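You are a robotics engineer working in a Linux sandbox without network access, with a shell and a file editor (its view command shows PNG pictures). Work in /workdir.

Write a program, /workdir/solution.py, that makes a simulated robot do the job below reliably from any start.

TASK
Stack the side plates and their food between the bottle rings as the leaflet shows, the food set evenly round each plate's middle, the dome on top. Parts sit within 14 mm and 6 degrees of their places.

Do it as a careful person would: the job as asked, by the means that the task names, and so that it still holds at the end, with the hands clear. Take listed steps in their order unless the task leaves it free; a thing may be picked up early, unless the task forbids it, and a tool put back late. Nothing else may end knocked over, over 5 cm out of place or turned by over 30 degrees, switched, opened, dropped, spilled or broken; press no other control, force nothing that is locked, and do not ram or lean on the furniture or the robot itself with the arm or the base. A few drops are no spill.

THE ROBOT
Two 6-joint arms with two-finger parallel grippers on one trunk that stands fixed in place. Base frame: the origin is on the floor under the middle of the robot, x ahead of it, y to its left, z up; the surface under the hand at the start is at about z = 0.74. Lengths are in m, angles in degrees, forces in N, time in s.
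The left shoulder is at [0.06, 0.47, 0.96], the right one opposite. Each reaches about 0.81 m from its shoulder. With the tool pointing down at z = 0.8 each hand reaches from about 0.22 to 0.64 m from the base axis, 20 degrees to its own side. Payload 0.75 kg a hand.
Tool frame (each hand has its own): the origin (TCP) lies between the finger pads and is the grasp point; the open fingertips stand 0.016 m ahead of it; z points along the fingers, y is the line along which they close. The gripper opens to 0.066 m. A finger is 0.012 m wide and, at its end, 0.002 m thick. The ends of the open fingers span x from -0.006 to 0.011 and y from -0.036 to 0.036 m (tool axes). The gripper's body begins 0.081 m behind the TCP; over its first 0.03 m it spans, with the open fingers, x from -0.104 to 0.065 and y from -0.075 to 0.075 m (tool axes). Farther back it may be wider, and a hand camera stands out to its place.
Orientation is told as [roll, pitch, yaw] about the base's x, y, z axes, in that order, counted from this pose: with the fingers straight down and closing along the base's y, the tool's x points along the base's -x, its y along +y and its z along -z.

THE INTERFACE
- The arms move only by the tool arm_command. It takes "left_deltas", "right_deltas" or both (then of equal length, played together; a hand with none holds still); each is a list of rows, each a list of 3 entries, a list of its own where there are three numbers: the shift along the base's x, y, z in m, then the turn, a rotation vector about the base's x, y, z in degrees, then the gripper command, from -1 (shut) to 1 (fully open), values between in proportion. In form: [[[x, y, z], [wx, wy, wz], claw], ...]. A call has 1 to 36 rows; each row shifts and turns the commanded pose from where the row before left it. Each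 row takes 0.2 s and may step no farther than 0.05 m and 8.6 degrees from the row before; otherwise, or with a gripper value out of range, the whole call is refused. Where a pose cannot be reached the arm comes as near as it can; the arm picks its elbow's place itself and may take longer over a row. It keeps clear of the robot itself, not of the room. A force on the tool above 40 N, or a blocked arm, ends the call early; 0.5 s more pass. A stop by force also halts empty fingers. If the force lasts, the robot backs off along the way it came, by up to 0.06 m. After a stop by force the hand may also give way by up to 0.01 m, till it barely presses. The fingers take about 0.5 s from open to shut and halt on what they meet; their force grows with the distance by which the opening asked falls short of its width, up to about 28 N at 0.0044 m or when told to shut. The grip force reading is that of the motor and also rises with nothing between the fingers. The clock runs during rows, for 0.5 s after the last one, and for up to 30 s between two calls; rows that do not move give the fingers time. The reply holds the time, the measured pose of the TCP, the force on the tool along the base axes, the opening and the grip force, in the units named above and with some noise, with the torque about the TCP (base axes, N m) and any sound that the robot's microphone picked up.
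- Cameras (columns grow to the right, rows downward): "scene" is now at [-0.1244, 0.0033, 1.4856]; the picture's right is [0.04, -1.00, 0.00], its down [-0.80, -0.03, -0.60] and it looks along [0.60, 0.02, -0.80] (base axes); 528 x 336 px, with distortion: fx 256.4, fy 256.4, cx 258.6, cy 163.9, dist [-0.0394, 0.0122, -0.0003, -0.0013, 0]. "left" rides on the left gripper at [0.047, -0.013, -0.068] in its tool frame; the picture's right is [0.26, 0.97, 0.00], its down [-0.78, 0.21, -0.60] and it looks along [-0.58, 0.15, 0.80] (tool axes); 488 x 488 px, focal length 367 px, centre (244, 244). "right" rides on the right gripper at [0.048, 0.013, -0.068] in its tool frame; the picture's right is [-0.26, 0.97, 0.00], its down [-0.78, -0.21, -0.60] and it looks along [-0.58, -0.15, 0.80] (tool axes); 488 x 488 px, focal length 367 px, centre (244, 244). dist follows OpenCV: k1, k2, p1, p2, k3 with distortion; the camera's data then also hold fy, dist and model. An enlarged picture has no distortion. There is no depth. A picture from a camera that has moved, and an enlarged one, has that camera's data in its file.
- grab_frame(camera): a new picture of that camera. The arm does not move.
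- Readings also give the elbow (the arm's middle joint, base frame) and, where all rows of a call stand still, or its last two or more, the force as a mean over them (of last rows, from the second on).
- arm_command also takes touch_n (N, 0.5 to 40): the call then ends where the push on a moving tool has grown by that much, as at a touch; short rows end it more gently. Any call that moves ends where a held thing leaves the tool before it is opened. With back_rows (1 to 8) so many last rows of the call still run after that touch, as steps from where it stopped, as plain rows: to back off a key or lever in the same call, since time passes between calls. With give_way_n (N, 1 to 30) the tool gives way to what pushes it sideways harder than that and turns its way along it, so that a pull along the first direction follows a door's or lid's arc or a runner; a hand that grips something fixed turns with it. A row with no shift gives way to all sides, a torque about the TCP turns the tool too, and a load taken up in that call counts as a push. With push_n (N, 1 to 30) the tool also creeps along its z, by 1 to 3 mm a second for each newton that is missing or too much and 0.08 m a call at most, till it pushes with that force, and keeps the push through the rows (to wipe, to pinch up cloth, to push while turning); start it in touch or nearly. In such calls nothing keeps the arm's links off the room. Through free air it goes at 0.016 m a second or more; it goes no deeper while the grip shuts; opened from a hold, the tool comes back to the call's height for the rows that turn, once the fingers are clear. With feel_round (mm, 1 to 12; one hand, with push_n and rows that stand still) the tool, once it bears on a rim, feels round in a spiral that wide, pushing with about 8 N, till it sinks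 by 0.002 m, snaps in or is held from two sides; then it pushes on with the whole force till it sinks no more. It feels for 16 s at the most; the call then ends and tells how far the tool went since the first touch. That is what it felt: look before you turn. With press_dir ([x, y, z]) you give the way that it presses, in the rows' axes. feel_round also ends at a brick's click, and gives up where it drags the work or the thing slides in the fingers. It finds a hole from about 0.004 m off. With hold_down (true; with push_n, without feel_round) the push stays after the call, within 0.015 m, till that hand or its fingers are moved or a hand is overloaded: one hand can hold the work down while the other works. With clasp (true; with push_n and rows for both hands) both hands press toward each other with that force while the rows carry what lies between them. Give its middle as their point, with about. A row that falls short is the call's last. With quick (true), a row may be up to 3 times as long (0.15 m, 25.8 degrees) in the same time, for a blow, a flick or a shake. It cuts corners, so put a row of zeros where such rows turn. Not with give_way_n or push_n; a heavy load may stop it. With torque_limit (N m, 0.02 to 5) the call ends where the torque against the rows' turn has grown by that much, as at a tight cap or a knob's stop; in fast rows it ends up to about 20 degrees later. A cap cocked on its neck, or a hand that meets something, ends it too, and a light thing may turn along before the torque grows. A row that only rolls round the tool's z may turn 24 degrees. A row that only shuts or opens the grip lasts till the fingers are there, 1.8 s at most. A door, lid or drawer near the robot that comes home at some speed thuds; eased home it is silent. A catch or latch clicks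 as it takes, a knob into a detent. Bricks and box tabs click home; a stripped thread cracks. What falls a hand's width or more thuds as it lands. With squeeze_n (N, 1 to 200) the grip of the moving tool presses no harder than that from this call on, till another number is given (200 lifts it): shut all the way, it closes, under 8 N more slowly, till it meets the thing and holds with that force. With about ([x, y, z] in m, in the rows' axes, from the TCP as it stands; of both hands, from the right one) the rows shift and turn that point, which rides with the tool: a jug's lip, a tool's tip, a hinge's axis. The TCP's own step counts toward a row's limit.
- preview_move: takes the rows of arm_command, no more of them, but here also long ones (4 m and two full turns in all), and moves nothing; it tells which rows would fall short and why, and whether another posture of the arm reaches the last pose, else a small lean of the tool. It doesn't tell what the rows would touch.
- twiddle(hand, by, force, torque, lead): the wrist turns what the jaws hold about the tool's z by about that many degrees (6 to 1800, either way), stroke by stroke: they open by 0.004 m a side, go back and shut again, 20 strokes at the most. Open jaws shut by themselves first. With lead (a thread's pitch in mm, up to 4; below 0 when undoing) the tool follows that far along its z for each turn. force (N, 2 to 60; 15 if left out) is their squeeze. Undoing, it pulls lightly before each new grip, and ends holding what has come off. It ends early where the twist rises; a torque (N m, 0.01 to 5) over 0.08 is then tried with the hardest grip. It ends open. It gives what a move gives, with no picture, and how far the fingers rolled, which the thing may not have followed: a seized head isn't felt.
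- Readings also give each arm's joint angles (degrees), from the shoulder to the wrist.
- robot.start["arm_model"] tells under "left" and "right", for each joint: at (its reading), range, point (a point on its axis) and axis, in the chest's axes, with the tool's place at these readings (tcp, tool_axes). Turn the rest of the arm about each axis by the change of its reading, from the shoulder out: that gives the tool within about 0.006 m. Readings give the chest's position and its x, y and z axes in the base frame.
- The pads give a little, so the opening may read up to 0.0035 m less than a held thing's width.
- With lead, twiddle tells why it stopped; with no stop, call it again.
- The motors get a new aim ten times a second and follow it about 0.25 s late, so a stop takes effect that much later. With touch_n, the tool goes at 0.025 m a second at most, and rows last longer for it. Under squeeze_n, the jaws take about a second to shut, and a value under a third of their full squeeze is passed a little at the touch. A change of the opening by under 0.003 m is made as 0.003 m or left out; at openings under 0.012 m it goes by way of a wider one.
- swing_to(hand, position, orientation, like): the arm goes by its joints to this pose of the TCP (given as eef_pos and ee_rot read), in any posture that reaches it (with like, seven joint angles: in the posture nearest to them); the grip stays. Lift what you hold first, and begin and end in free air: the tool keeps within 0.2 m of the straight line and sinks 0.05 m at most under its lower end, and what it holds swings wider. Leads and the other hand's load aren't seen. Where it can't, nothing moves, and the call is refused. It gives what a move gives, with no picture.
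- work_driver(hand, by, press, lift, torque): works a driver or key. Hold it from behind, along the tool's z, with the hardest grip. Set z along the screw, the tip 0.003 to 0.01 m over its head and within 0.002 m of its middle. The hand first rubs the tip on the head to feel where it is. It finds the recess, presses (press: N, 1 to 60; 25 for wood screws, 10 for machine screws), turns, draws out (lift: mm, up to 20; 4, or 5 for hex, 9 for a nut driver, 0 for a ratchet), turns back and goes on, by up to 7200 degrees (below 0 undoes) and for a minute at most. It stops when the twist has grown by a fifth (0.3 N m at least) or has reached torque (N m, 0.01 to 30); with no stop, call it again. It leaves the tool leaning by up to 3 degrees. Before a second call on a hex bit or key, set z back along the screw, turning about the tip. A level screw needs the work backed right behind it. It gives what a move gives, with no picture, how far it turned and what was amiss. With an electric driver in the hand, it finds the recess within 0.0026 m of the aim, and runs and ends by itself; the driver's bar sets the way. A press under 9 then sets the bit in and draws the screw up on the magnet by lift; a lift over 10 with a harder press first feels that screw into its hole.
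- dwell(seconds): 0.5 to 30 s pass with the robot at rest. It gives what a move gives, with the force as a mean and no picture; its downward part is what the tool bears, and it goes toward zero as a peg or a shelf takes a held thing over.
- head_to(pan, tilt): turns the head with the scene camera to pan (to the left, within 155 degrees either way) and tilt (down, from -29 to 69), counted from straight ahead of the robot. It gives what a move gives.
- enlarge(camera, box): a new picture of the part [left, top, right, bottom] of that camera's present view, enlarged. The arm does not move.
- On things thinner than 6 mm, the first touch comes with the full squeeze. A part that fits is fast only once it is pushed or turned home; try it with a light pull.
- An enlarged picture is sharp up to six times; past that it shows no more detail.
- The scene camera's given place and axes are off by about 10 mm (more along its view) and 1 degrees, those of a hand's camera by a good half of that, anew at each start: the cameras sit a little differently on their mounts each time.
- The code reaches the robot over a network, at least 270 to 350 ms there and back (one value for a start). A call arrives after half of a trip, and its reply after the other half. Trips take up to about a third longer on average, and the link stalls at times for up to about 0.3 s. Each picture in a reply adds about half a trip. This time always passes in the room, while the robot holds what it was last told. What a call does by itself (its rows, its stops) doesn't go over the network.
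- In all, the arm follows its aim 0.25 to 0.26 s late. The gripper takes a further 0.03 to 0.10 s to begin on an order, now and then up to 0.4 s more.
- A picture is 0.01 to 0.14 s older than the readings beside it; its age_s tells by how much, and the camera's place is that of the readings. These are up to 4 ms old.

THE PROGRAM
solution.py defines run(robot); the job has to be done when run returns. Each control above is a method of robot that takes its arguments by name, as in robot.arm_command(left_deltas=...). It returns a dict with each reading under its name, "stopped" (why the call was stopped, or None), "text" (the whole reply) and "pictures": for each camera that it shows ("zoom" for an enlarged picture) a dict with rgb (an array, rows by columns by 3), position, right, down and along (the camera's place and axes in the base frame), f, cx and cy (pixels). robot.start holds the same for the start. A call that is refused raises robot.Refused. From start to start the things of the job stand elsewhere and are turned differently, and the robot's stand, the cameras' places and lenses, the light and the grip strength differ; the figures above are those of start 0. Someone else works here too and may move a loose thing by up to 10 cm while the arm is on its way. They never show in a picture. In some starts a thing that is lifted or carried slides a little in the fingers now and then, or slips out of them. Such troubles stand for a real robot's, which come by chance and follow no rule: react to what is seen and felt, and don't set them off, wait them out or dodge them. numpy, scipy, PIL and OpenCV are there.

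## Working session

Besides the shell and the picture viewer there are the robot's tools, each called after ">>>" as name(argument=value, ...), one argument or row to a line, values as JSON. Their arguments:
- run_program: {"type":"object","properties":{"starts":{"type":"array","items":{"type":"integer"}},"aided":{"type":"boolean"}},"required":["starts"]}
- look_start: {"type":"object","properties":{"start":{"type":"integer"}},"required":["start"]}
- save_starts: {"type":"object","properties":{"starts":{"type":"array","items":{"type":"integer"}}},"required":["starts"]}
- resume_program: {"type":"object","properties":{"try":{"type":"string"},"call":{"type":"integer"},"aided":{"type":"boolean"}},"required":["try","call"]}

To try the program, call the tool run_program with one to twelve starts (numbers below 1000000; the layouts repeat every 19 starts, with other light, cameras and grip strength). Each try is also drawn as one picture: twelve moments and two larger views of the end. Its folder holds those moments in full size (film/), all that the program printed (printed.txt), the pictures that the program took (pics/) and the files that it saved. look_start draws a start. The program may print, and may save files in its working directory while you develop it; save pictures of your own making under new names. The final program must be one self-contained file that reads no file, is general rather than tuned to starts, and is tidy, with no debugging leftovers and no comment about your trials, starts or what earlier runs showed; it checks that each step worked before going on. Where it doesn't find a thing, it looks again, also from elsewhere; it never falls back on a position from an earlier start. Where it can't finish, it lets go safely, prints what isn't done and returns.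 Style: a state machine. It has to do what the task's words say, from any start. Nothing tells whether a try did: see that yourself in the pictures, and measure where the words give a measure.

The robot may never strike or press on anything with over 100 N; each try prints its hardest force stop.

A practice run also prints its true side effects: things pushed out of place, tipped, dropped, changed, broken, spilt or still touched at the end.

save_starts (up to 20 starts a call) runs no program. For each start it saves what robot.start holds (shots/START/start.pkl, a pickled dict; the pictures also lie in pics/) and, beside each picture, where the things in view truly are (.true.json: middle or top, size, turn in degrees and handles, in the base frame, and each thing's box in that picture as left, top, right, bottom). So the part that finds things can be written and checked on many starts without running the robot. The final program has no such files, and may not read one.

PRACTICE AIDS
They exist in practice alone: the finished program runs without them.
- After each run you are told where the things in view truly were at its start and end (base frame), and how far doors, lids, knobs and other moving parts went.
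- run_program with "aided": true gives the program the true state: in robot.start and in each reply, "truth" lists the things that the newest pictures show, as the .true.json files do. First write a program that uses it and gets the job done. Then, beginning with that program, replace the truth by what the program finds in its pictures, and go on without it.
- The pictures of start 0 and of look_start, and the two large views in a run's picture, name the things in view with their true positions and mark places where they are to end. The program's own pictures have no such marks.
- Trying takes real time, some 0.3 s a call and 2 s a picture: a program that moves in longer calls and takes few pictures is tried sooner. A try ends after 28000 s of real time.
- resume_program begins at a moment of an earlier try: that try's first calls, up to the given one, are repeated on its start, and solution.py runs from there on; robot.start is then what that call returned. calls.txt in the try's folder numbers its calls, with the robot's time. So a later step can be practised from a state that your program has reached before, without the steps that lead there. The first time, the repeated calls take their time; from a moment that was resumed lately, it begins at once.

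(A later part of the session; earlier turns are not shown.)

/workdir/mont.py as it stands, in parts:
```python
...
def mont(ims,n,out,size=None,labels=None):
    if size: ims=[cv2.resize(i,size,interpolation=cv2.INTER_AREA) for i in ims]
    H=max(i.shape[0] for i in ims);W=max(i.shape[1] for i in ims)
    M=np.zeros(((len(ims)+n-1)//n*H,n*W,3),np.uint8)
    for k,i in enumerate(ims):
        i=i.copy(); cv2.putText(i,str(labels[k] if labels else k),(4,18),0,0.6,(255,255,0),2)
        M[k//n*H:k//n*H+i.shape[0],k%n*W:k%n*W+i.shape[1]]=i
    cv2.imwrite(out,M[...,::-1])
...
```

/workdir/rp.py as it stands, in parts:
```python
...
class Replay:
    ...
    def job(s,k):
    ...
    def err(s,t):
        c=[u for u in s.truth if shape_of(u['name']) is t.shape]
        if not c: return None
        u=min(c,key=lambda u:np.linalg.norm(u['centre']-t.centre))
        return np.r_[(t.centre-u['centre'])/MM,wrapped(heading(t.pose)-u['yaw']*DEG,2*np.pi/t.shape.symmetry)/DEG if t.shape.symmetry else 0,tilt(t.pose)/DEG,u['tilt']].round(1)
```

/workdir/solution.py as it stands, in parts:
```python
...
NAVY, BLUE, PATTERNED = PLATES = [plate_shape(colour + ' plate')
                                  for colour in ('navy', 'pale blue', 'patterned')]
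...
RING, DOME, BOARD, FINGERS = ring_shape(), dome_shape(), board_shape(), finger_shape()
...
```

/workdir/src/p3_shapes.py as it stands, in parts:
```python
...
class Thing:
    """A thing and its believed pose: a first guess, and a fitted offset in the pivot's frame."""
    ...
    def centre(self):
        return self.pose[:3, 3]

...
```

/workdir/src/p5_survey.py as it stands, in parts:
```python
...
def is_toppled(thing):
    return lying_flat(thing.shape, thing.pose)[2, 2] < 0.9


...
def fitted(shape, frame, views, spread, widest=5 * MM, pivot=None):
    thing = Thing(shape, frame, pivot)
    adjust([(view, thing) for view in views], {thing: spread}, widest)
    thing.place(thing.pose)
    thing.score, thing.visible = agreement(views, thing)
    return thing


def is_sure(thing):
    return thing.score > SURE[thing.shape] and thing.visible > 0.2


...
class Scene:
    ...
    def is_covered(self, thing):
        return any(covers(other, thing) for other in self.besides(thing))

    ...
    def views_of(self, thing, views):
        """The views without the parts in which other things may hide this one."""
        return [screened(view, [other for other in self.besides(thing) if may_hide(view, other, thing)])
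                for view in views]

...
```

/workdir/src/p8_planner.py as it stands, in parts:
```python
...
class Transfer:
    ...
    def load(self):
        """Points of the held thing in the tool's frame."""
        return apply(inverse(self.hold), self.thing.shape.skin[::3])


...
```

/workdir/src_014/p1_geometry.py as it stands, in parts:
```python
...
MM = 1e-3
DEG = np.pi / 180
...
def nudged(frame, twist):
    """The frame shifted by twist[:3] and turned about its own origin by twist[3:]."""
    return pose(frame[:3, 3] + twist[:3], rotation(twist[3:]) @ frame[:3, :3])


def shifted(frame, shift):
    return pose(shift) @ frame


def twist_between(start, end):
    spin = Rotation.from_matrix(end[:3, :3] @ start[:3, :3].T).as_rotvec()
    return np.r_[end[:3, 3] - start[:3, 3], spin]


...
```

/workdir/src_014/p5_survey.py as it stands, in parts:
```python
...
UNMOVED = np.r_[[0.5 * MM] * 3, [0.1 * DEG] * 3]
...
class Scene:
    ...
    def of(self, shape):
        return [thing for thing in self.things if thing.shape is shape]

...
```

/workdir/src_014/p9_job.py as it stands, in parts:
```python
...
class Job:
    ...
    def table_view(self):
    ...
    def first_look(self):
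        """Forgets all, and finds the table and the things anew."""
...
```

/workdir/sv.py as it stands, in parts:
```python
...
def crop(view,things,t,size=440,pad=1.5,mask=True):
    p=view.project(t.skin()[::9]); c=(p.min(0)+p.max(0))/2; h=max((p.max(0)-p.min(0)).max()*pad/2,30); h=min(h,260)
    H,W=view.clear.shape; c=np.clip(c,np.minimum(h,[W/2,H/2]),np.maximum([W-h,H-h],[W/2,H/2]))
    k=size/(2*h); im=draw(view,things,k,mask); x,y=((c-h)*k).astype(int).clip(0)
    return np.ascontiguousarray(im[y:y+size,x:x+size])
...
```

```bash
cd /workdir; cat rp.py sv.py ed.py pr.sh t_plan2.py t_surv.py; cat lib.py | head -80; ls runs; df -h . | tail -1
```

```text
"offline replay of a logged state"
from lib import *
import zlib
SH={s.name:s for s in PLATES+FOOD+[RING,DOME,BOARD]}
class Replay:
    class Refused(Exception): pass
    def __init__(s,d):
        s.d=d if '/' in d else glob.glob(f'/workdir/runs/{d}')[0]; L=pickle.load(open(s.d+'/log.pkl','rb')); s.replies,s.snaps,s.tables=L['replies'],L['snaps'],L['tables']; s.i=1; s.start=s.get(0)
    def get(s,i):
        if not hasattr(s,'files'):
            F=sorted(glob.glob(s.d+'/pics/*.png'),key=lambda f:int(os.path.basename(f).split('_')[0]))[3:]
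            s.files=dict(zip([k for k,r in enumerate(s.replies) if k and r['pictures']],F))
        r=dict(s.replies[i]); r['pictures']={c:{**p,'n':i+1,'rgb':cv2.imread(s.files[i] if i else f"{s.d}/pics/000_{c}.png")[...,::-1]} for c,p in r['pictures'].items()}
        if r.get('truth'): s.truth=r['truth']
        return r
    def pic(s,name):
        while s.replies[s.i]['call']!=name:
            if 'left_width' in s.replies[s.i]: s.body.read(s.replies[s.i])
            s.i+=1
        s.i+=1; return s.get(s.i-1)
    def grab_frame(s,**k): return s.pic('grab_frame')
    def enlarge(s,**k): return s.pic('enlarge')
    def arm_command(s,**k):
        if s.i<len(s.replies) and s.replies[s.i]['call'] in('arm_command','head_to','swing_to'): s.i+=1
        return next(r for r in s.replies[:s.i][::-1] if 'left_width' in r)
    head_to=swing_to=arm_command
    def job(s,k):
        n=copy.deepcopy(s.snaps[k]); j=Job(s); b=s.body=j.body; s.i=n['call']; s.truth=n['truth']
        for a,v in zip(b.arms,n['arms']): vars(a).update(v)
        b.head.offset=n['head']; b.calibrated=n['calibrated']
        if n['overview']: b.overview=s.get(n['overview']-1)['pictures']['zoom']
        T=j.scene.things=[Thing(SH[a],p) for a,p in n['things']]
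        if n['table']: j.scene.table=Ground(np.frombuffer(zlib.decompress(s.tables[n['table']]),np.float32).reshape(MAP_SHAPE).copy())
        j.site,j.holding=n['site'],n['holding']
        for p,(a,f) in zip(j.places,n['places']): p.tries,p.filled=a,f
        m=n['move']
        if m: j.move=Transfer(**{**{k:v for k,v in m.items() if k in Transfer.__dataclass_fields__},'arm':b.arms[m['arm']],'thing':T[m['thing']] if isinstance(m['thing'],int) else Thing(SH[m['thing'][0]],m['thing'][1])})
        return j
    def err(s,t):
        c=[u for u in s.truth if shape_of(u['name']) is t.shape]
        if not c: return None
        u=min(c,key=lambda u:np.linalg.norm(u['centre']-t.centre))
        return np.r_[(t.centre-u['centre'])/MM,wrapped(heading(t.pose)-u['yaw']*DEG,2*np.pi/t.shape.symmetry)/DEG if t.shape.symmetry else 0,tilt(t.pose)/DEG,u['tilt']].round(1)
"sv.py run k1,k2..: replay states and draw the close views with the resulting belief"
from rp import *
def capture(j):
    got=[]; f=j.close_views
    def g(*a,**k): v=f(*a,**k); got.append(v); return v
    j.close_views=g; return got
def crop(view,things,t,size=440,pad=1.5,mask=True):
    p=view.project(t.skin()[::9]); c=(p.min(0)+p.max(0))/2; h=max((p.max(0)-p.min(0)).max()*pad/2,30); h=min(h,260)
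    H,W=view.clear.shape; c=np.clip(c,np.minimum(h,[W/2,H/2]),np.maximum([W-h,H-h],[W/2,H/2]))
    k=size/(2*h); im=draw(view,things,k,mask); x,y=((c-h)*k).astype(int).clip(0)
    return np.ascontiguousarray(im[y:y+size,x:x+size])
def main():
  ims=[];lab=[]
  for spec in sys.argv[1:]:
    d,ks=spec.split(':'); r=Replay(d)
    for k in eval('['+ks+']'):
        j=r.job(k); got=capture(j); t=j.move.thing; n=r.snaps[k]['state']
        try: getattr(j,n)()
        except Mishap as e:
            print(k,e)
            if j.holding: t.place(j.move.arm.tool@inverse(j.move.hold))
        print(k,n,t.shape.name,r.err(t),[np.round(agreement([v],t),2) for v in got[-1]])
        for v in got[-1]: ims.append(crop(v,[t],t)); lab.append(f'{k} {n}')
  mont(ims,4,'v/o.png',None,lab)
_R={}
def case(c):
    "(replay, job after the state, last close views, thing) of a logged state"
    d,k=c[:2]
    if d not in _R: _R[d]=Replay(d)
    r=_R[d]; j=r.job(k+1); t=j.move.thing
    i=max(i for i in range(r.i) if r.replies[i]['call']=='grab_frame')
    j.body.read(next(q for q in r.replies[:i][::-1] if 'left_width' in q)); r.i=i
    return r,j,j.close_views(t.pose),t
def cases(name,states=('approach','check')):
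    return [c for c in pickle.load(open('/workdir/cases.pkl','rb')) if name in c[3] and c[2] in states]
if __name__=='__main__': main()
import os; os.chdir('/workdir')
def sub(f,a,b,n=1):
    f=f if '/' in f else [os.path.join('src',x) for x in os.listdir('src') if x.startswith(f)][0]
    s=open(f).read(); assert s.count(a)>=1,(f,a); open(f,'w').write(s.replace(a,b) if n==0 else s.replace(a,b,n))
def between(f,a,b,new):
    f=f if '/' in f else [os.path.join('src',x) for x in os.listdir('src') if x.startswith(f)][0]
    s=open(f).read(); i=s.index(a); j=s.index(b,i+1) if b else len(s); open(f,'w').write(s[:i]+new+s[j:])
#!/bin/bash
# pr.sh RUN from to : compact view of the log
awk -v a=${2:-0} -v b=${3:-999} '{k=$1+0; if ($2 ~ /^c[0-9]/) cur=k; if (cur>=a && cur<=b && length($0)>2) print substr($0,1,'${4:-230}')}' /workdir/runs/$1/printed.txt | sed 's/  */ /g; s/ \[[0-9]*s\]//'
from t_plan import *
class FB: pass
def sim(s,verbose=False):
    job=Job.__new__(Job); b=job.body=FB(); b.arms=[Arm('left',1),Arm('right',-1)]
    rest=lambda a:a.solve(pose([.29,.36*a.side,1.16],DOWN))
    for a in b.arms: a.joints=rest(a)
    job.scene=Scene(); job.scene.things=T=true_things(full_truth(s)); job.scene.table=table_for(T,s)
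    job.places=leaflet(); job.site=None; job.move=None; job.holding=False; job.moves=job.searches=job.mishaps=0; job.trouble=None
    out=[]; t0=time.time()
    while job.decide() is State.APPROACH:
        m=job.move; a=m.arm; g=m.start@m.hold; tag=''
        try:
            route(a,backed(g,HOVER),job.scene.ground(),tool_skin(.066)); a.joints=a.joints_for(raised(g,.03)); job.holding=True; a.opening=m.width
            c,tool,op=job.release_plan(m.goal); p=route(a,raised(tool,.035),job.ground(),np.vstack([tool_skin(a.opening),m.load()]))
            a.joints=a.joints_for(backed(tool,HOVER)); job.holding=False; m.thing.place(tool@inverse(m.hold)); a.opening=.066
            route(a,a.reading(rest(a)),job.ground(),tool_skin(.066),(0.05, 0.024, 0.012, 0.004))
        except Mishap as e: tag='!!'+str(e); m.thing.place(m.goal); job.holding=False
        a.joints=rest(a)
        out.append('%s%s%s%.0f%s'%(m.thing.shape.name[:2] if m.thing.shape is not RING else 'ri',a.name[0].upper(),'>' if np.linalg.norm(m.goal[:2,3]-job.site)>.06 else '=',m.cost,tag))
    print(s,job.site.round(2),'%.0fs'%(time.time()-t0),len(out),' '.join(out),job.trouble,flush=True)
for s in range(int(sys.argv[1]),19,2): sim(s)
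from lib import *
SS=[0,4,11,20,21,22,24,25,26,27,28,29]
def err(t,T):
    c=[u for u in T if u.shape is t.shape]
    u=min(c,key=lambda u:np.linalg.norm(u.centre-t.centre)); return (t.centre-u.centre)*1000,(wrapped(heading(t.pose)-heading(u.pose),2*np.pi/t.shape.symmetry)/DEG if t.shape.symmetry else 0),u
def survey(s):
    L=pickle.load(open(f'runs/007_start{s}/log.pkl','rb')); head=Head(); t0=time.time()
    v=top_view([L[i]['pic'] for i in(0,1,3,2)],head); tr=full_truth(s); T=true_things(tr)
    for t,r in zip(T,[r for r in tr if shape_of(r['name'])]): t.tilt=r['tilt']
    table=map_table(v); things=[]
    for sh,n in((NAVY,3),(RING,2),(DOME,1),(BOARD,1)): things+=find_outlines(v,sh,table,[],n)
    print(s,'%.1fs'%(time.time()-t0),' '.join('%s %.2f'%(t.shape.name[:5],t.score) for t in things))
    big=[err(t,T)[2] for t in things if t.shape is not BOARD]; adjust([(v,t) for t in big],{head:head.SPREAD},.02)
    things=[best_rest(t.shape,err(t,T)[2].pose,[v],table) if np.linalg.norm(err(t,T)[0])<40 else t for t in things]
    table=map_table(v,things)
    for sh in FOOD:
        f=find_food(v,sh,table.bearing([t for t in things if t.shape not in FOOD]),[],2+(sh is APPLE)); things+=f
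        print('  ',sh.name[:5],' | '.join('%.2f %s %.0f t%.0f/%d'%(t.score,err(t,T)[0].round(0),err(t,T)[1],tilt(t.pose)/DEG,err(t,T)[2].tilt) for t in f))
    return v,things,table
if __name__=='__main__':
  ims=[]
  for s in SS[int(sys.argv[1])::2]:
    v,things,table=survey(s); im=draw(v,things)
    h=table.height(v.on_level(np.indices(v.clear.shape)[::-1].reshape(2,-1).T,TABLE_Z)).reshape(v.clear.shape)
    im[h>1,0]=255; im[h<.5,2]=255
    ims.append(im[150:720,100:-100])
  mont(ims,2,f'v/o{sys.argv[1]}.png',(900,347))
"dev loader: the program's parts as one namespace, plus drawing and log helpers"
import glob,pickle,json,os,sys,time
for _f in sorted(glob.glob('/workdir/src/p*.py')): exec(compile(open(_f).read(),_f,'exec'))
from mont import mont
np.set_printoptions(precision=4,suppress=True,linewidth=190)
NAMES={'navy':NAVY,'pale blue':BLUE,'patterned':PATTERNED,'ring':RING,'dome':DOME,'apple':APPLE,'brownie':BROWNIE,'pepper':PEPPER,'board':BOARD}
def shape_of(name):
    for k,v in NAMES.items():
        if k in name: return v
def true_things(truth):
    return [Thing(shape_of(t['name']),pose(t['centre'],rotation(Z*t['yaw']*DEG))) for t in truth if shape_of(t['name'])]
def full_truth(s):
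    T={}
    for c in('scene','left','right'):
        for t in json.load(open(f'/workdir/shots/{s%19}/pics/000_{c}.true.json'))['things']: T[(t['name'],tuple(t['centre']))]=t
    return list(T.values())
def joints_of(arm,read):
    R=Rotation.from_euler('xyz',read[arm.name+'_ee_rot'],degrees=True).as_matrix()@DOWN
    return arm.solve(pose(read[arm.name+'_eef_pos'],R))
def hand_view(arm,l):
    arm.joints=joints_of(arm,l['read']); arm.opening=l['read'][arm.name+'_width']
    v=View(l['pic'],arm,arm.joints)
    for b in arm.blocks()[4:8]: v.cover(v.clear,b,0,12)
    return v
def draw(view,things,k=1,mask=True):
    im=view.rgb.copy()
    if mask: im[view.clear==0]=im[view.clear==0]*.6+[50,0,50]
    im=cv2.resize(im.clip(0,255).astype(np.uint8),None,fx=k,fy=k,interpolation=cv2.INTER_CUBIC)
    for t in things:
        if view.depth(t.centre)<.02: continue
        for cue,P,N in outline(view,t.shape,t.pose):
            for u,n in zip((view.project(P)+.5)*k-.5,N):
                if np.abs(u).max()<5000: cv2.line(im,tuple((u*16).astype(int)),tuple(((u+n*2)*16).astype(int)),(0,255,0),max(1,int(k*.6)),cv2.LINE_AA,4)
    return im
002_start1
003_start0
004_start0
005_start0
006_start0
006_start11
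006_start4
007_start0
007_start11
007_start20
007_start21
007_start22
007_start24
007_start25
007_start26
007_start27
007_start28
007_start29
007_start4
008_start0
008_start11
009_start0
009_start11
010_start0
010_start11
011_start0
011_start4
012_start0
012_start1
012_start11
012_start2
012_start4
012_start9
013_start4
014_start0
014_start10
014_start11
014_start3
014_start5
014_start7
/dev/vda        252G  2.9G   79G   4% /
```

```bash
cd /workdir; cat > t_fl.py <<'EOF'
"first look (after calibration) on logged runs"
from rp import *
runs=['012_start1','012_start2','012_start4','012_start9','014_start0','014_start10','014_start11','014_start3','014_start5','014_start7']
for d in runs[int(sys.argv[1])::2]:
    r=Replay(d); k=next(i for i,s in enumerate(r.snaps) if s['state']=='decide'); j=r.job(k); j.site=None
    r.i=[i for i in range(r.i) if r.replies[i]['call']=='enlarge'][-3]
    t0=time.process_time(); j.first_look()
    print(d,'%.0fs'%(time.process_time()-t0),len(j.scene.things))
    for t in j.scene.things:
        e=r.err(t)
        if t.shape in FOOD or not is_sure(t) or t.score<.7: print('    %-8s s%.2f m%.2f v%.2f'%(t.shape.name[:8],t.score,t.merit,t.visible),e if e is None else e.round().astype(int),'TOPPLED'*int(is_toppled(t)),'' if is_sure(t) else 'UNSURE')
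EOF
(python3 t_fl.py 0 > v/a0.txt 2>&1 &  python3 t_fl.py 1 > v/a1.txt 2>&1; wait); cat v/a0.txt v/a1.txt
```

```text
012_start1 9s 14
    apple pi s0.71 m0.71 v1.00 [16  1  0 -3  0  0]  
    apple pi s0.65 m0.65 v1.00 [17  1  0 -1  0  0]  
    apple pi s0.64 m0.64 v1.00 [17  1  0 -3  0  0]  
    brownie  s0.82 m0.82 v1.00 [16  0  0 -2  0  0]  
    brownie  s0.76 m0.69 v1.00 [13  1  1 -3 23 18]  
    pepper   s0.89 m0.89 v1.00 [14  0  0 -1  0  5]  
    pepper   s0.88 m0.88 v1.00 [14  0  0 -1  0  5]  
012_start4 9s 14
    apple pi s0.74 m0.74 v1.00 [ 0  1 -1 -2  0  0]  
    apple pi s0.73 m0.73 v1.00 [ 0  0 -1 -4  0  0]  
    apple pi s0.73 m0.73 v1.00 [ 0  0 -1 -3  0  0]  
    brownie  s0.87 m0.87 v1.00 [-1  0  0  0  0  0]  
    brownie  s0.79 m0.72 v1.00 [-2  0  0 -4 24 23]  
    pepper   s0.89 m0.89 v1.00 [-1  0  0  0  0  5]  
    pepper   s0.88 m0.88 v1.00 [-1  0  0 -1  0  5]  
014_start0 11s 14
    apple pi s0.65 m0.65 v1.00 [-2  0  0  0  0  0]  
    apple pi s0.62 m0.62 v1.00 [-2  0  0 -1  0  0]  
    apple pi s0.56 m0.56 v1.00 [-2  0  0  0  0  0]  UNSURE
    brownie  s0.82 m0.75 v1.00 [-2 -2 -2  1 25 18]  
    brownie  s0.76 m0.69 v1.00 [-3 -1 -1  1 23 20]  
    pepper   s0.87 m0.87 v1.00 [-3  0  0  1  0  5]  
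    pepper   s0.81 m0.81 v1.00 [-3 -1 -1  0  0 39]  
014_start11 8s 14
    apple pi s0.71 m0.71 v1.00 [0 3 0 0 0 0]  
    apple pi s0.70 m0.70 v1.00 [ 1  3  0 -1  0  0]  
    apple pi s0.66 m0.66 v1.00 [1 4 0 0 0 0]  
    brownie  s0.83 m0.83 v1.00 [1 1 0 1 0 0]  
    brownie  s0.80 m0.80 v1.00 [2 2 0 0 0 0]  
    pepper   s0.85 m0.85 v1.00 [2 1 0 0 0 5]  
    pepper   s0.81 m0.81 v1.00 [3 3 0 0 0 5]  
014_start5 7s 14
    apple pi s0.73 m0.73 v1.00 [1 3 0 0 0 0]  
    apple pi s0.73 m0.73 v1.00 [ 2  3  0 -1  0  0]  
    apple pi s0.66 m0.66 v1.00 [ 2  2  0 -2  0  0]  
    brownie  s0.85 m0.85 v1.00 [4 2 0 1 0 0]  
    brownie  s0.85 m0.85 v1.00 [2 1 0 1 0 0]  
    pepper   s0.90 m0.90 v1.00 [3 1 0 0 0 5]  
    pepper   s0.88 m0.88 v1.00 [3 1 0 1 0 5]  
012_start2 8s 14
    apple pi s0.69 m0.69 v1.00 [ 4 -4  0 -3  0  0]  
    apple pi s0.64 m0.64 v1.00 [ 5 -4  0 -3  0  0]  
    apple pi s0.63 m0.63 v1.00 [ 5 -3  0 -1  0  0]  
    brownie  s0.83 m0.83 v1.00 [ 4 -4  0 -1  0  0]  
    brownie  s0.82 m0.82 v1.00 [ 4 -5  0 -2  0  0]  
    pepper   s0.85 m0.85 v1.00 [ 4 -4  0  0  0  5]  
    pepper   s0.85 m0.80 v1.00 [ 5 -6 -3  0  0 49]  
012_start9 9s 14
    apple pi s0.70 m0.70 v1.00 [-2  3  0 -2  0  0]  
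    apple pi s0.67 m0.67 v1.00 [-2  3 -1 -2  0  0]  
    apple pi s0.65 m0.65 v1.00 [-1  2 -1 -4  0  0]  
    brownie  s0.84 m0.84 v1.00 [-3  2  0  1  0  0]  
    brownie  s0.80 m0.73 v1.00 [-2  2 -1  4 26 21]  
    pepper   s0.89 m0.89 v1.00 [-2  1  0  0  0  5]  
    pepper   s0.88 m0.88 v1.00 [-2  2  0  1  0  5]  
014_start10 7s 14
    apple pi s0.72 m0.72 v1.00 [-1  0  0 -2  0  0]  
    apple pi s0.71 m0.71 v1.00 [ 0  1 -1 -2  0  0]  
    apple pi s0.68 m0.68 v1.00 [-1  0  0 -2  0  0]  
    brownie  s0.81 m0.73 v1.00 [ 2 -1 -2  0 19 22]  
    brownie  s0.76 m0.69 v1.00 [-3 -2  3 -4 24 16]  
    pepper   s0.88 m0.88 v1.00 [ 0 -1  0 -1  0  5]  
    pepper   s0.87 m0.87 v1.00 [-1 -1  0  0  0  5]  
014_start3 7s 14
    apple pi s0.74 m0.74 v1.00 [ 1 -1  0 -2  0  0]  
    apple pi s0.70 m0.70 v1.00 [ 1  0 -1 -2  0  0]  
    apple pi s0.69 m0.69 v1.00 [ 1  0 -1 -1  0  0]  
    brownie  s0.90 m0.90 v1.00 [ 0 -1  0 -1  0  0]  
    brownie  s0.87 m0.87 v1.00 [ 1 -2  0  1  0  0]  
    pepper   s0.90 m0.90 v1.00 [ 1 -2  0  1  0  5]  
    pepper   s0.86 m0.86 v1.00 [ 0 -2  0  0  0  5]  
014_start7 12s 14
    apple pi s0.65 m0.65 v1.00 [4 7 0 1 0 0]  
    apple pi s0.64 m0.64 v1.00 [2 5 0 0 0 0]  
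    apple pi s0.58 m0.58 v1.00 [ 2  5  0 -2  0  0]  UNSURE
    brownie  s0.84 m0.84 v1.00 [5 5 0 0 0 0]  
    brownie  s0.80 m0.73 v1.00 [ 3  4 -1  1 22 19]  
    pepper   s0.87 m0.87 v1.00 [4 4 0 1 0 5]  
    pepper   s0.81 m0.81 v1.00 [3 4 0 1 0 5]  
```

```bash
cd /workdir; cat > t_ck.py <<'EOF'
"survey check statistics: scores of things where they are, and when the belief is off"
from rp import *
runs=['012_start1','012_start2','012_start9','014_start10','014_start11','014_start3','014_start5','014_start7']
out=[]; rng=np.random.default_rng(0)
def sc(scene,t,view,fr):
    same=fitted(t.shape,fr,scene.views_of(t,[view]),UNMOVED,2*MM)
    return same.score,np.linalg.norm(same.centre-fr[:3,3])/MM,same.visible,np.linalg.norm(twist_between(fr,same.pose)[3:])/DEG
for d in runs[int(sys.argv[1])::2]:
    r=Replay(d)
    for k in [i for i,s in enumerate(r.snaps) if s['state']=='survey'][::2]:
        j0=r.job(k); pre=j0.scene.things
        j=r.job(k+1); r.i=[i for i in range(r.i) if r.replies[i]['call']=='enlarge'][-4]
        view=j.table_view(); j.scene.things=pre
        for t in pre:
            if t.shape is BOARD: continue
            a=rng.uniform(0,6.3); e=r.err(t)
            row=[d,k,t.shape.name,round(t.centre[2],3),j.scene.is_covered(t),e]
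            row.append(sc(j.scene,t,view,t.pose))
            for dd in(6,10,20): row.append(sc(j.scene,t,view,shifted(t.pose,dd*MM*np.array([np.cos(a),np.sin(a),0]))))
            for dd in(6,12): row.append(sc(j.scene,t,view,nudged(t.pose,np.r_[0,0,0,0,0,dd*DEG])))
            out.append(row)
pickle.dump(out,open(f'v/ck{sys.argv[1]}.pkl','wb'))
EOF
time (python3 t_ck.py 0 > v/a0.txt 2>&1 &  python3 t_ck.py 1 > v/a1.txt 2>&1; wait); cat v/a0.txt v/a1.txt
cat > t_ck2.py <<'EOF'
import pickle,numpy as np,collections
np.set_printoptions(precision=2,suppress=True,linewidth=200)
R=pickle.load(open('v/ck0.pkl','rb'))+pickle.load(open('v/ck1.pkl','rb'))
G=collections.defaultdict(list)
for r in R: G[(r[2][:5],round(r[3],2),r[4])].append(r)
for k in sorted(G):
    A=np.array([r[6:] for r in G[k]]); v=A[:,0,2]>.25
    if v.sum()==0: print(k,len(A),'hidden'); continue
    A=A[v]; S=A[:,:,0]-.1*np.maximum(A[:,:,1]-3,0)
    print(k,len(v),v.sum(),'vis %.2f'%np.median(A[:,0,2]),'same',np.percentile(S[:,0],[0,10,50]),'d%.1f'%A[:,0,1].max(),'| 6mm',np.percentile(S[:,1],[50,90]),'10',np.percentile(S[:,2],[50,90]),'20',np.percentile(S[:,3],[50,100]),'6d',np.percentile(S[:,4],[50,90]),'12d',np.percentile(S[:,5],[50,90]))
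EOF
python3 t_ck2.py
```

```text
('apple', np.float64(0.75), False) 2 2 vis 1.00 same [0.87 0.88 0.89] d0.6 | 6mm [0.85 0.86] 10 [0.68 0.68] 20 [0.18 0.31] 6d [0.84 0.84] 12d [0.74 0.79]
('apple', np.float64(0.76), False) 94 94 vis 1.00 same [0.01 0.6  0.7 ] d1.5 | 6mm [0.61 0.87] 10 [0.33 0.68] 20 [0.14 0.4 ] 6d [0.68 0.88] 12d [0.58 0.86]
('apple', np.float64(0.76), True) 132 52 vis 0.42 same [0.07 0.13 0.2 ] d0.2 | 6mm [0.12 0.21] 10 [0.09 0.17] 20 [0.05 0.38] 6d [0.16 0.23] 12d [0.13 0.17]
('bottl', np.float64(0.77), False) 74 74 vis 1.00 same [0.87 0.9  0.93] d0.4 | 6mm [0.75 0.8 ] 10 [0.44 0.51] 20 [0.21 0.45] 6d [0.81 0.83] 12d [0.55 0.58]
('bottl', np.float64(0.78), False) 7 7 vis 0.87 same [0.94 0.95 0.95] d0.3 | 6mm [0.85 0.88] 10 [0.6  0.62] 20 [0.16 0.32] 6d [0.84 0.85] 12d [0.57 0.59]
('bottl', np.float64(0.78), True) 44 29 vis 0.28 same [0.41 0.44 0.91] d2.4 | 6mm [0.76 0.83] 10 [0.43 0.48] 20 [0.28 0.47] 6d [0.8  0.83] 12d [0.57 0.61]
('bottl', np.float64(0.84), False) 8 8 vis 0.83 same [0.67 0.69 0.92] d1.8 | 6mm [0.76 0.86] 10 [0.46 0.62] 20 [0.26 0.4 ] 6d [0.77 0.8 ] 12d [0.5  0.53]
('bottl', np.float64(0.84), True) 18 18 vis 0.29 same [0.82 0.84 0.86] d2.6 | 6mm [0.71 0.84] 10 [0.33 0.71] 20 [0.24 0.46] 6d [0.72 0.75] 12d [0.47 0.56]
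('brown', np.float64(0.76), False) 79 79 vis 1.00 same [0.27 0.76 0.82] d1.4 | 6mm [0.68 0.74] 10 [0.28 0.38] 20 [0.07 0.29] 6d [0.79 0.82] 12d [0.68 0.72]
('brown', np.float64(0.82), False) 13 13 vis 0.72 same [0.22 0.24 0.69] d1.4 | 6mm [0.49 0.78] 10 [0.19 0.36] 20 [0.11 0.25] 6d [0.67 0.85] 12d [0.62 0.78]
('brown', np.float64(0.82), True) 14 5 vis 0.45 same [0.06 0.06 0.08] d0.2 | 6mm [0.09 0.23] 10 [0.11 0.25] 20 [0.09 0.25] 6d [0.09 0.1 ] 12d [0.11 0.12]
('brown', np.float64(0.83), False) 23 23 vis 0.76 same [0.31 0.32 0.88] d0.8 | 6mm [0.73 0.84] 10 [0.28 0.5 ] 20 [0.14 0.32] 6d [0.84 0.87] 12d [0.76 0.8 ]
('brown', np.float64(0.83), True) 22 13 vis 0.45 same [0.04 0.05 0.06] d0.6 | 6mm [0.23 0.26] 10 [0.08 0.23] 20 [0.03 0.23] 6d [0.08 0.22] 12d [0.13 0.17]
('brown', np.float64(0.84), False) 1 1 vis 0.75 same [0.85 0.85 0.85] d0.2 | 6mm [0.78 0.78] 10 [0.71 0.71] 20 [0.4 0.4] 6d [0.84 0.84] 12d [0.75 0.75]
('dome', np.float64(0.79), False) 70 70 vis 1.00 same [0.25 0.81 0.84] d0.2 | 6mm [0.71 0.74] 10 [0.34 0.45] 20 [0.18 0.31] 6d [0.74 0.77] 12d [0.57 0.59]
('dome', np.float64(0.92), False) 1 1 vis 0.86 same [0.46 0.46 0.46] d1.3 | 6mm [0.48 0.48] 10 [0.44 0.44] 20 [0.3 0.3] 6d [0.44 0.44] 12d [0.39 0.39]
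('dome', np.float64(0.93), False) 4 4 vis 0.94 same [0.78 0.78 0.79] d0.3 | 6mm [0.61 0.62] 10 [0.36 0.39] 20 [0.31 0.35] 6d [0.66 0.67] 12d [0.49 0.55]
('navy ', np.float64(0.75), False) 32 32 vis 1.00 same [0.65 0.72 0.85] d1.8 | 6mm [0.74 0.82] 10 [0.41 0.54] 20 [0.16 0.25] 6d [0.85 0.92] 12d [0.85 0.92]
('navy ', np.float64(0.75), True) 44 44 vis 0.57 same [0.71 0.73 0.81] d1.6 | 6mm [0.65 0.76] 10 [0.34 0.49] 20 [0.17 0.31] 6d [0.81 0.88] 12d [0.81 0.87]
('pale ', np.float64(0.75), False) 29 29 vis 1.00 same [0.94 0.94 0.95] d0.4 | 6mm [0.89 0.92] 10 [0.63 0.69] 20 [0.21 0.32] 6d [0.95 0.96] 12d [0.95 0.96]
('pale ', np.float64(0.76), False) 3 3 vis 1.00 same [0.95 0.95 0.95] d0.1 | 6mm [0.91 0.91] 10 [0.68 0.7 ] 20 [0.21 0.27] 6d [0.95 0.95] 12d [0.95 0.95]
('pale ', np.float64(0.82), False) 26 25 vis 1.00 same [0.59 0.76 0.83] d1.5 | 6mm [0.76 0.86] 10 [0.51 0.61] 20 [0.17 0.27] 6d [0.83 0.93] 12d [0.83 0.93]
('pale ', np.float64(0.82), True) 18 18 vis 0.60 same [0.69 0.72 0.81] d2.1 | 6mm [0.69 0.75] 10 [0.32 0.7 ] 20 [0.14 0.5 ] 6d [0.81 0.9 ] 12d [0.8 0.9]
('patte', np.float64(0.75), False) 56 56 vis 1.00 same [0.73 0.75 0.84] d0.3 | 6mm [0.74 0.83] 10 [0.49 0.6 ] 20 [0.17 0.27] 6d [0.84 0.9 ] 12d [0.84 0.9 ]
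('patte', np.float64(0.81), False) 1 hidden
('patte', np.float64(0.82), False) 1 hidden
('patte', np.float64(0.88), False) 18 18 vis 0.96 same [0.08 0.09 0.61] d0.9 | 6mm [0.47 0.58] 10 [0.17 0.29] 20 [0.11 0.21] 6d [0.61 0.73] 12d [0.61 0.73]
('peppe', np.float64(0.75), False) 29 29 vis 1.00 same [0.81 0.82 0.85] d0.1 | 6mm [0.7  0.74] 10 [0.27 0.47] 20 [0.13 0.26] 6d [0.82 0.84] 12d [0.74 0.75]
('peppe', np.float64(0.76), False) 96 96 vis 1.00 same [0.79 0.81 0.88] d0.5 | 6mm [0.73 0.77] 10 [0.25 0.49] 20 [0.06 0.32] 6d [0.83 0.85] 12d [0.73 0.75]
('peppe', np.float64(0.89), False) 25 25 vis 1.00 same [0.07 0.2  0.35] d0.7 | 6mm [0.2  0.75] 10 [0.08 0.41] 20 [0.05 0.25] 6d [0.3  0.81] 12d [0.23 0.7 ]
real	0m44.529s
user	1m8.806s
sys	0m2.284s
```

```bash
cd /workdir; cat > t_ck3.py <<'EOF'
import pickle,numpy as np
np.set_printoptions(precision=2,suppress=True,linewidth=200)
R=pickle.load(open('v/ck0.pkl','rb'))+pickle.load(open('v/ck1.pkl','rb'))
for r in R:
    s,d,v,a=r[6]
    if v>.25 and s<.55 and not (r[4] and r[2][:2] in('ap','br')): print(r[0][4:],r[1],r[2][:6],r[3],r[4],None if r[5] is None else r[5].round().astype(int),'s%.2f d%.1f v%.2f'%(s,d,v))
EOF
python3 t_ck3.py
```

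```text
start1 41 apple  0.762 False [14 -2  2  0  0  0] s0.49 d0.5 v1.00
start1 89 browni 0.828 False [11 -1  3  0  0  0] s0.32 d0.0 v1.00
start1 121 patter 0.885 False [10 -3  3  0  1  0] s0.46 d0.7 v0.97
start1 121 pepper 0.892 False [10 -3  3  0  0  5] s0.24 d0.3 v1.00
start1 121 pepper 0.891 False [10 -2  2 -2 13  5] s0.21 d0.0 v1.00
start9 117 browni 0.825 False [-1  1  0  0  0  0] s0.32 d0.4 v1.00
start9 149 pepper 0.887 False [ 1  1 -2  2  0  5] s0.35 d0.4 v1.00
start9 149 pepper 0.887 False [-1  1 -2  0  0  5] s0.30 d0.4 v1.00
start11 72 bottle 0.776 True [-1 -2  0 -7  1  0] s0.42 d1.5 v0.28
start11 88 bottle 0.776 True [-1 -2  0 -7  1  0] s0.41 d1.5 v0.28
start11 104 bottle 0.776 True [-1 -2  1 -7  1  0] s0.44 d1.6 v0.28
start11 120 bottle 0.776 True [-1 -3  2 -7  1  0] s0.43 d1.5 v0.28
start2 42 apple  0.758 False [ 27 -98  -2 -20   0   0] s0.01 d0.0 v1.00
start2 58 apple  0.761 False [ 3 -7  1  0  0  0] s0.49 d0.7 v1.00
start2 106 browni 0.827 False [ 5 -5  2  0  0  0] s0.31 d0.3 v0.78
start2 138 patter 0.883 False [ 6 -8  1  0  0  0] s0.53 d0.3 v0.95
start2 138 pepper 0.89 False [ 4 -6  1  0  0  5] s0.23 d0.5 v1.00
start2 138 pepper 0.889 False [ 7 -7 -1  0  0 39] s0.15 d0.2 v1.00
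start10 96 browni 0.765 False [211 168 -60  36  41   0] s0.27 d0.8 v1.00
start3 41 apple  0.76 False [ 3 -3  0 -1  0  0] s0.53 d0.3 v1.00
start3 89 browni 0.826 False [ 2 -1  1  0  0  0] s0.31 d0.2 v0.75
start3 121 pepper 0.889 False [ 3 -3  0  1  0  5] s0.26 d0.3 v1.00
start3 121 pepper 0.889 False [ 2 -1  0  0  0  5] s0.19 d0.4 v1.00
start7 73 apple  0.76 False [9 5 0 0 0 0] s0.47 d0.2 v1.00
start7 117 browni 0.826 False [9 5 1 1 0 0] s0.32 d0.2 v1.00
start7 133 browni 0.825 False [10  6  0  1  0  0] s0.31 d0.1 v1.00
start7 149 patter 0.878 False [-23   5  -1   0   0   0] s0.09 d0.1 v0.91
start7 165 dome 0.925 False [  3   6 -12   2   1   9] s0.46 d1.3 v0.86
start7 165 pepper 0.886 False [11  6 -1  0  0  5] s0.23 d0.6 v1.00
start7 165 pepper 0.886 False [11  5 -1  1  0  5] s0.24 d0.5 v1.00
start7 165 patter 0.878 False [-21   4  -2   0   0   0] s0.08 d0.1 v0.85
start7 172 pepper 0.886 False [11  6 -1  0  0  5] s0.23 d0.6 v1.00
start7 172 pepper 0.886 False [11  5 -1  1  0  5] s0.24 d0.5 v1.00
start7 172 patter 0.878 False [-21   4  -2   0   0   0] s0.08 d0.1 v0.92
start7 179 browni 0.825 False [10  5  2  0  0  0] s0.22 d1.4 v0.70
start7 179 browni 0.825 False [10  6  2  1  0  0] s0.24 d0.5 v1.00
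start7 179 pepper 0.886 False [ 5 27 -1  2  0  0] s0.07 d0.2 v1.00
start7 179 dome 0.792 False [ 128  -12 -147  -36   20    9] s0.25 d0.2 v0.56
start7 185 browni 0.825 False [10  6  2  1  0  0] s0.24 d0.6 v1.00
start7 185 dome 0.792 False [ 133   18 -151  -38   20    9] s0.28 d0.2 v0.53
```

```bash
cd /workdir; cat > t_tv.py <<'EOF'
"t_tv.py RUN:k,k : top view round the site after these survey states"
from sv import *
ims=[];lab=[]
for spec in sys.argv[1:]:
    d,ks=spec.split(':'); r=Replay(d)
    for k in eval('['+ks+']'):
        j=r.job(k+1); r.i=[i for i in range(r.i) if r.replies[i]['call']=='enlarge'][-4]
        view=j.table_view(); t=j.scene.of(NAVY)[0]
        t=Thing(NAVY,shifted(t.pose,Z*.06))
        ims.append(crop(view,[],t,440,1.9,False)); lab.append(f'{d} {k}')
mont(ims,3,'v/o.png',None,lab)
EOF
python3 t_tv.py 014_start3:41,89,121 014_start11:56,72,120
```

```text
(no output)
```

View /workdir/v/o.png

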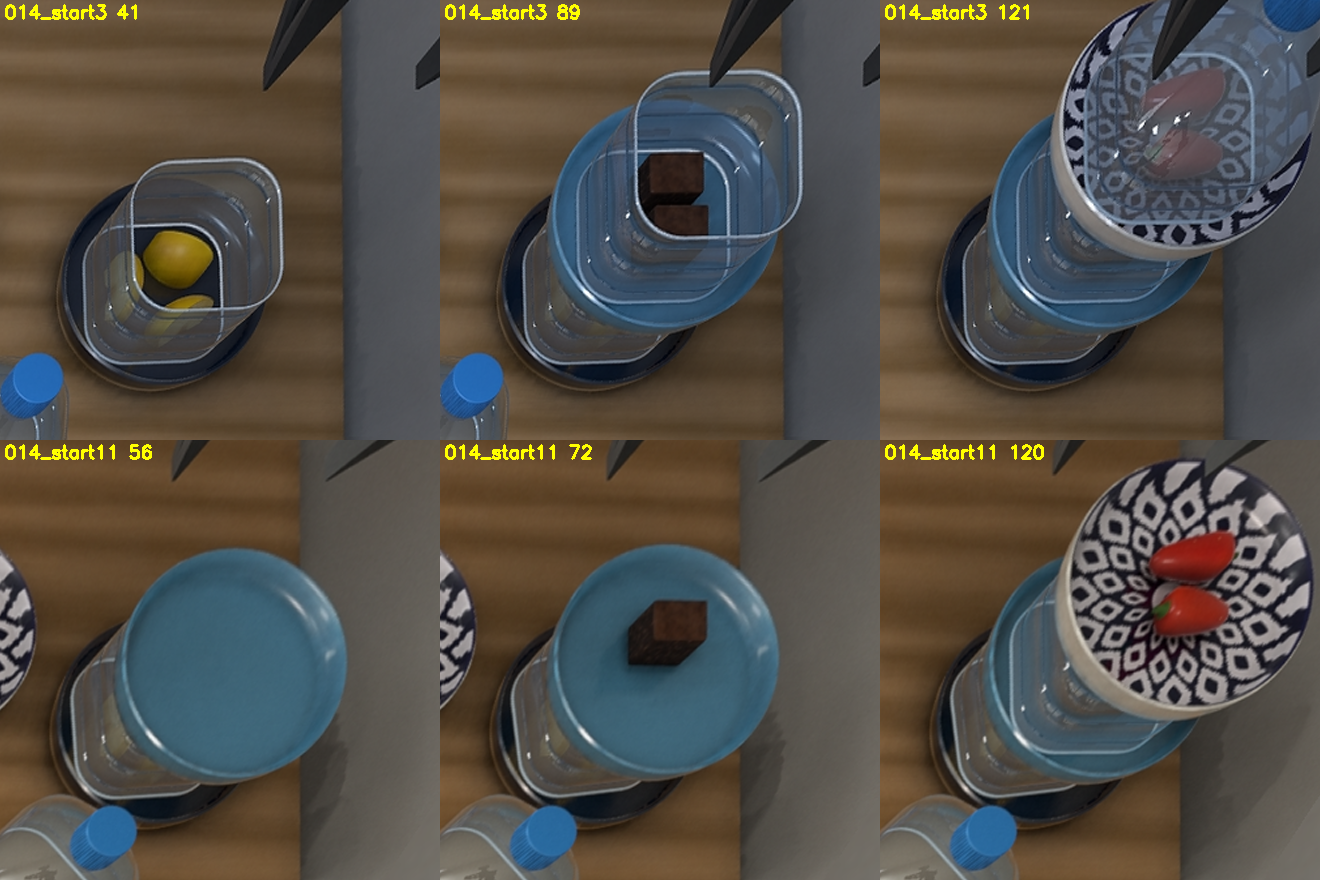

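```bash
cd /workdir; cat t_slide.py; cat t_hold.py | head -40; ./pr.sh 014_start11 49 56 200; ./pr.sh 014_start7 134 141 200
```

```text
"true motion of the held thing in the tool frame, per transfer"
from rp import *
for d in sys.argv[1:]:
  for dd in sorted(glob.glob('runs/'+d)):
    if not os.path.exists(dd+'/log.pkl'): continue
    r=Replay(dd); out=[]
    for k,n in enumerate(r.snaps):
        if n['state']!='lift': continue
        j=r.job(k); m=j.move; a=m.arm; k2=k+1
        while k2<len(r.snaps) and r.snaps[k2]['state'] in('carry',): k2+=1
        if k2==len(r.snaps): continue
        L=[]
        for i in range(n['call']-1,r.snaps[k2]['call']):
            q=r.replies[i]
            if 'left_width' in q: j.body.read(q)
            if q.get('truth') and 'left_width' in q:
                c=[u for u in q['truth'] if shape_of(u['name']) is m.thing.shape]; e=(a.tool@inverse(m.hold))[:3,3]
                if c:
                    u=min(c,key=lambda u:np.linalg.norm(u['centre']-e))
                    L.append(np.r_[a.tool[:3,:3].T@(u['centre']-e)/MM,u['tilt']-tilt(a.tool@inverse(m.hold))/DEG,a.opening/MM])
        L=np.array(L)
        if len(L)>1:
            d_=L-L[0]; w=np.abs(d_[:,:4]).max(1).argmax()
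            if np.abs(d_[w,:4]).max()>7.5 or abs(d_[w,2])>3.5: out.append('%d %s %s'%(k,m.thing.shape.name[:4],' '.join(str(x.round(0).astype(int)).replace('  ',' ') for x in L)))
    print(dd); print('\n'.join(out))
from sv import *
import rp
def cases(d):
    r=Replay(d); hold=None
    for k,n in enumerate(r.snaps):
        if n['state']=='lift': hold=n['move']['hold']
        if n['state'] in('lift','set_down'):
            j=r.job(k+1 if n['state']=='lift' else k); 
            r.i=max(i for i in range(r.i) if r.replies[i]['call']=='grab_frame')
            m=j.move; m.hold=hold; v=j.close_views(m.arm.tool@inverse(hold))
            w=HANDLING[m.thing.shape].widths[np.abs(HANDLING[m.thing.shape].holds-hold).sum((1,2)).argmin()]
            yield r,k,m,v,((m.arm.opening+.0005)/w if m.thing.shape is BROWNIE else 1)
if __name__=='__main__':
  R={}
  for d in sys.argv[1:]:
    for r,k,m,v,sq in cases(d):
        sh=m.thing.shape; p=Thing(sh,m.arm.tool@inverse(m.hold)); t=Thing(sh,fit_in_hand(sh,m.arm.tool,m.hold,sq,v))
        if r.err(t) is None or np.abs(r.err(p)[:3]).max()>50: continue
        R.setdefault(sh.name,[]).append(np.r_[k,r.err(p),r.err(t),np.round(agreement(v,t),2)])
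  for n,a in R.items(): print(n); print(np.array(a)[:16])
 49 c238 decide right pale blue plate cost 2.5 w4/20 to [ 50.3 -67.4 81.6]
 50 c238 approach pale(0 5 -0 y0 t0/0) open 65.6
 51 c243 grip pale(8 -3 -3 y0 t0/2) open 3.8 F[7. 8. 0.]
 52 c252 lift pale(-1 5 1 y0 t1/1) open 3.8 F[ 10. 14. -10.]
 53 c255 carry pale(18 7 -0 y0 t0/15) open 4.0 F[-1. -1. -2.]
 54 c263 set_down pale(12 6 -2 y0 t0/0) open 15.8 goal-err pale(13 6 0 y0 t0/0) F[-1. -1. -5.]
 55 c271 check pale(5 2 0 y0 t0/0) open 66.0 goal-err pale(13 6 0 y0 t0/0)
 56 c274 survey n=14 pale(5 2 0 y0 t0/0) navy(4 2 1 y0 t0/0) patt(6 2 -1 y0 t0/0) bott(-2 5 0 y0 t0/0) bott(2 -4 -0 y-4 t1/0) dome(5 -1 -2 y1 t0/0) appl(5 3 1 y-1 t0/0) appl(6 3 1 y-0 t0/0) appl(4 1
134 c604 decide right patterned plate cost 1.8 w4/20 to [ 52.6 -59.3 88.2]
135 c604 approach patt(7 8 0 y0 t0/0) open 66.0
136 c614 grip patt(3 4 -1 y0 t0/1) open 3.9 F[-12. -4. 3.]
137 c619 lift patt(-7 -16 2 y0 t18/1) open 3.9 F[ 2. 1. -10.]
138 c622 carry patt(-17 4 -5 y0 t1/16) open 3.9 F[-11. -3. -4.]
139 c629 set_down patt(-23 5 -1 y0 t0/0) open 15.9 goal-err patt(-22 6 3 y0 t0/0) F[ 0. -1. -6.]
140 c635 check patt(-23 5 -1 y0 t0/0) open 66.0 goal-err patt(-22 6 3 y0 t0/0)
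141 c638 survey n=14 pale(9 5 3 y0 t0/0) navy(10 5 0 y0 t0/0) bott(10 6 2 y1 t0/0) dome(8 3 -2 y1 t0/0) appl(9 5 -0 y0 t0/0) appl(9 6 0 y-1 t0/0) appl(10 6 -0 y-0 t0/0) brow(9 5 3 y0 t0/0) pepp(6 4 
```

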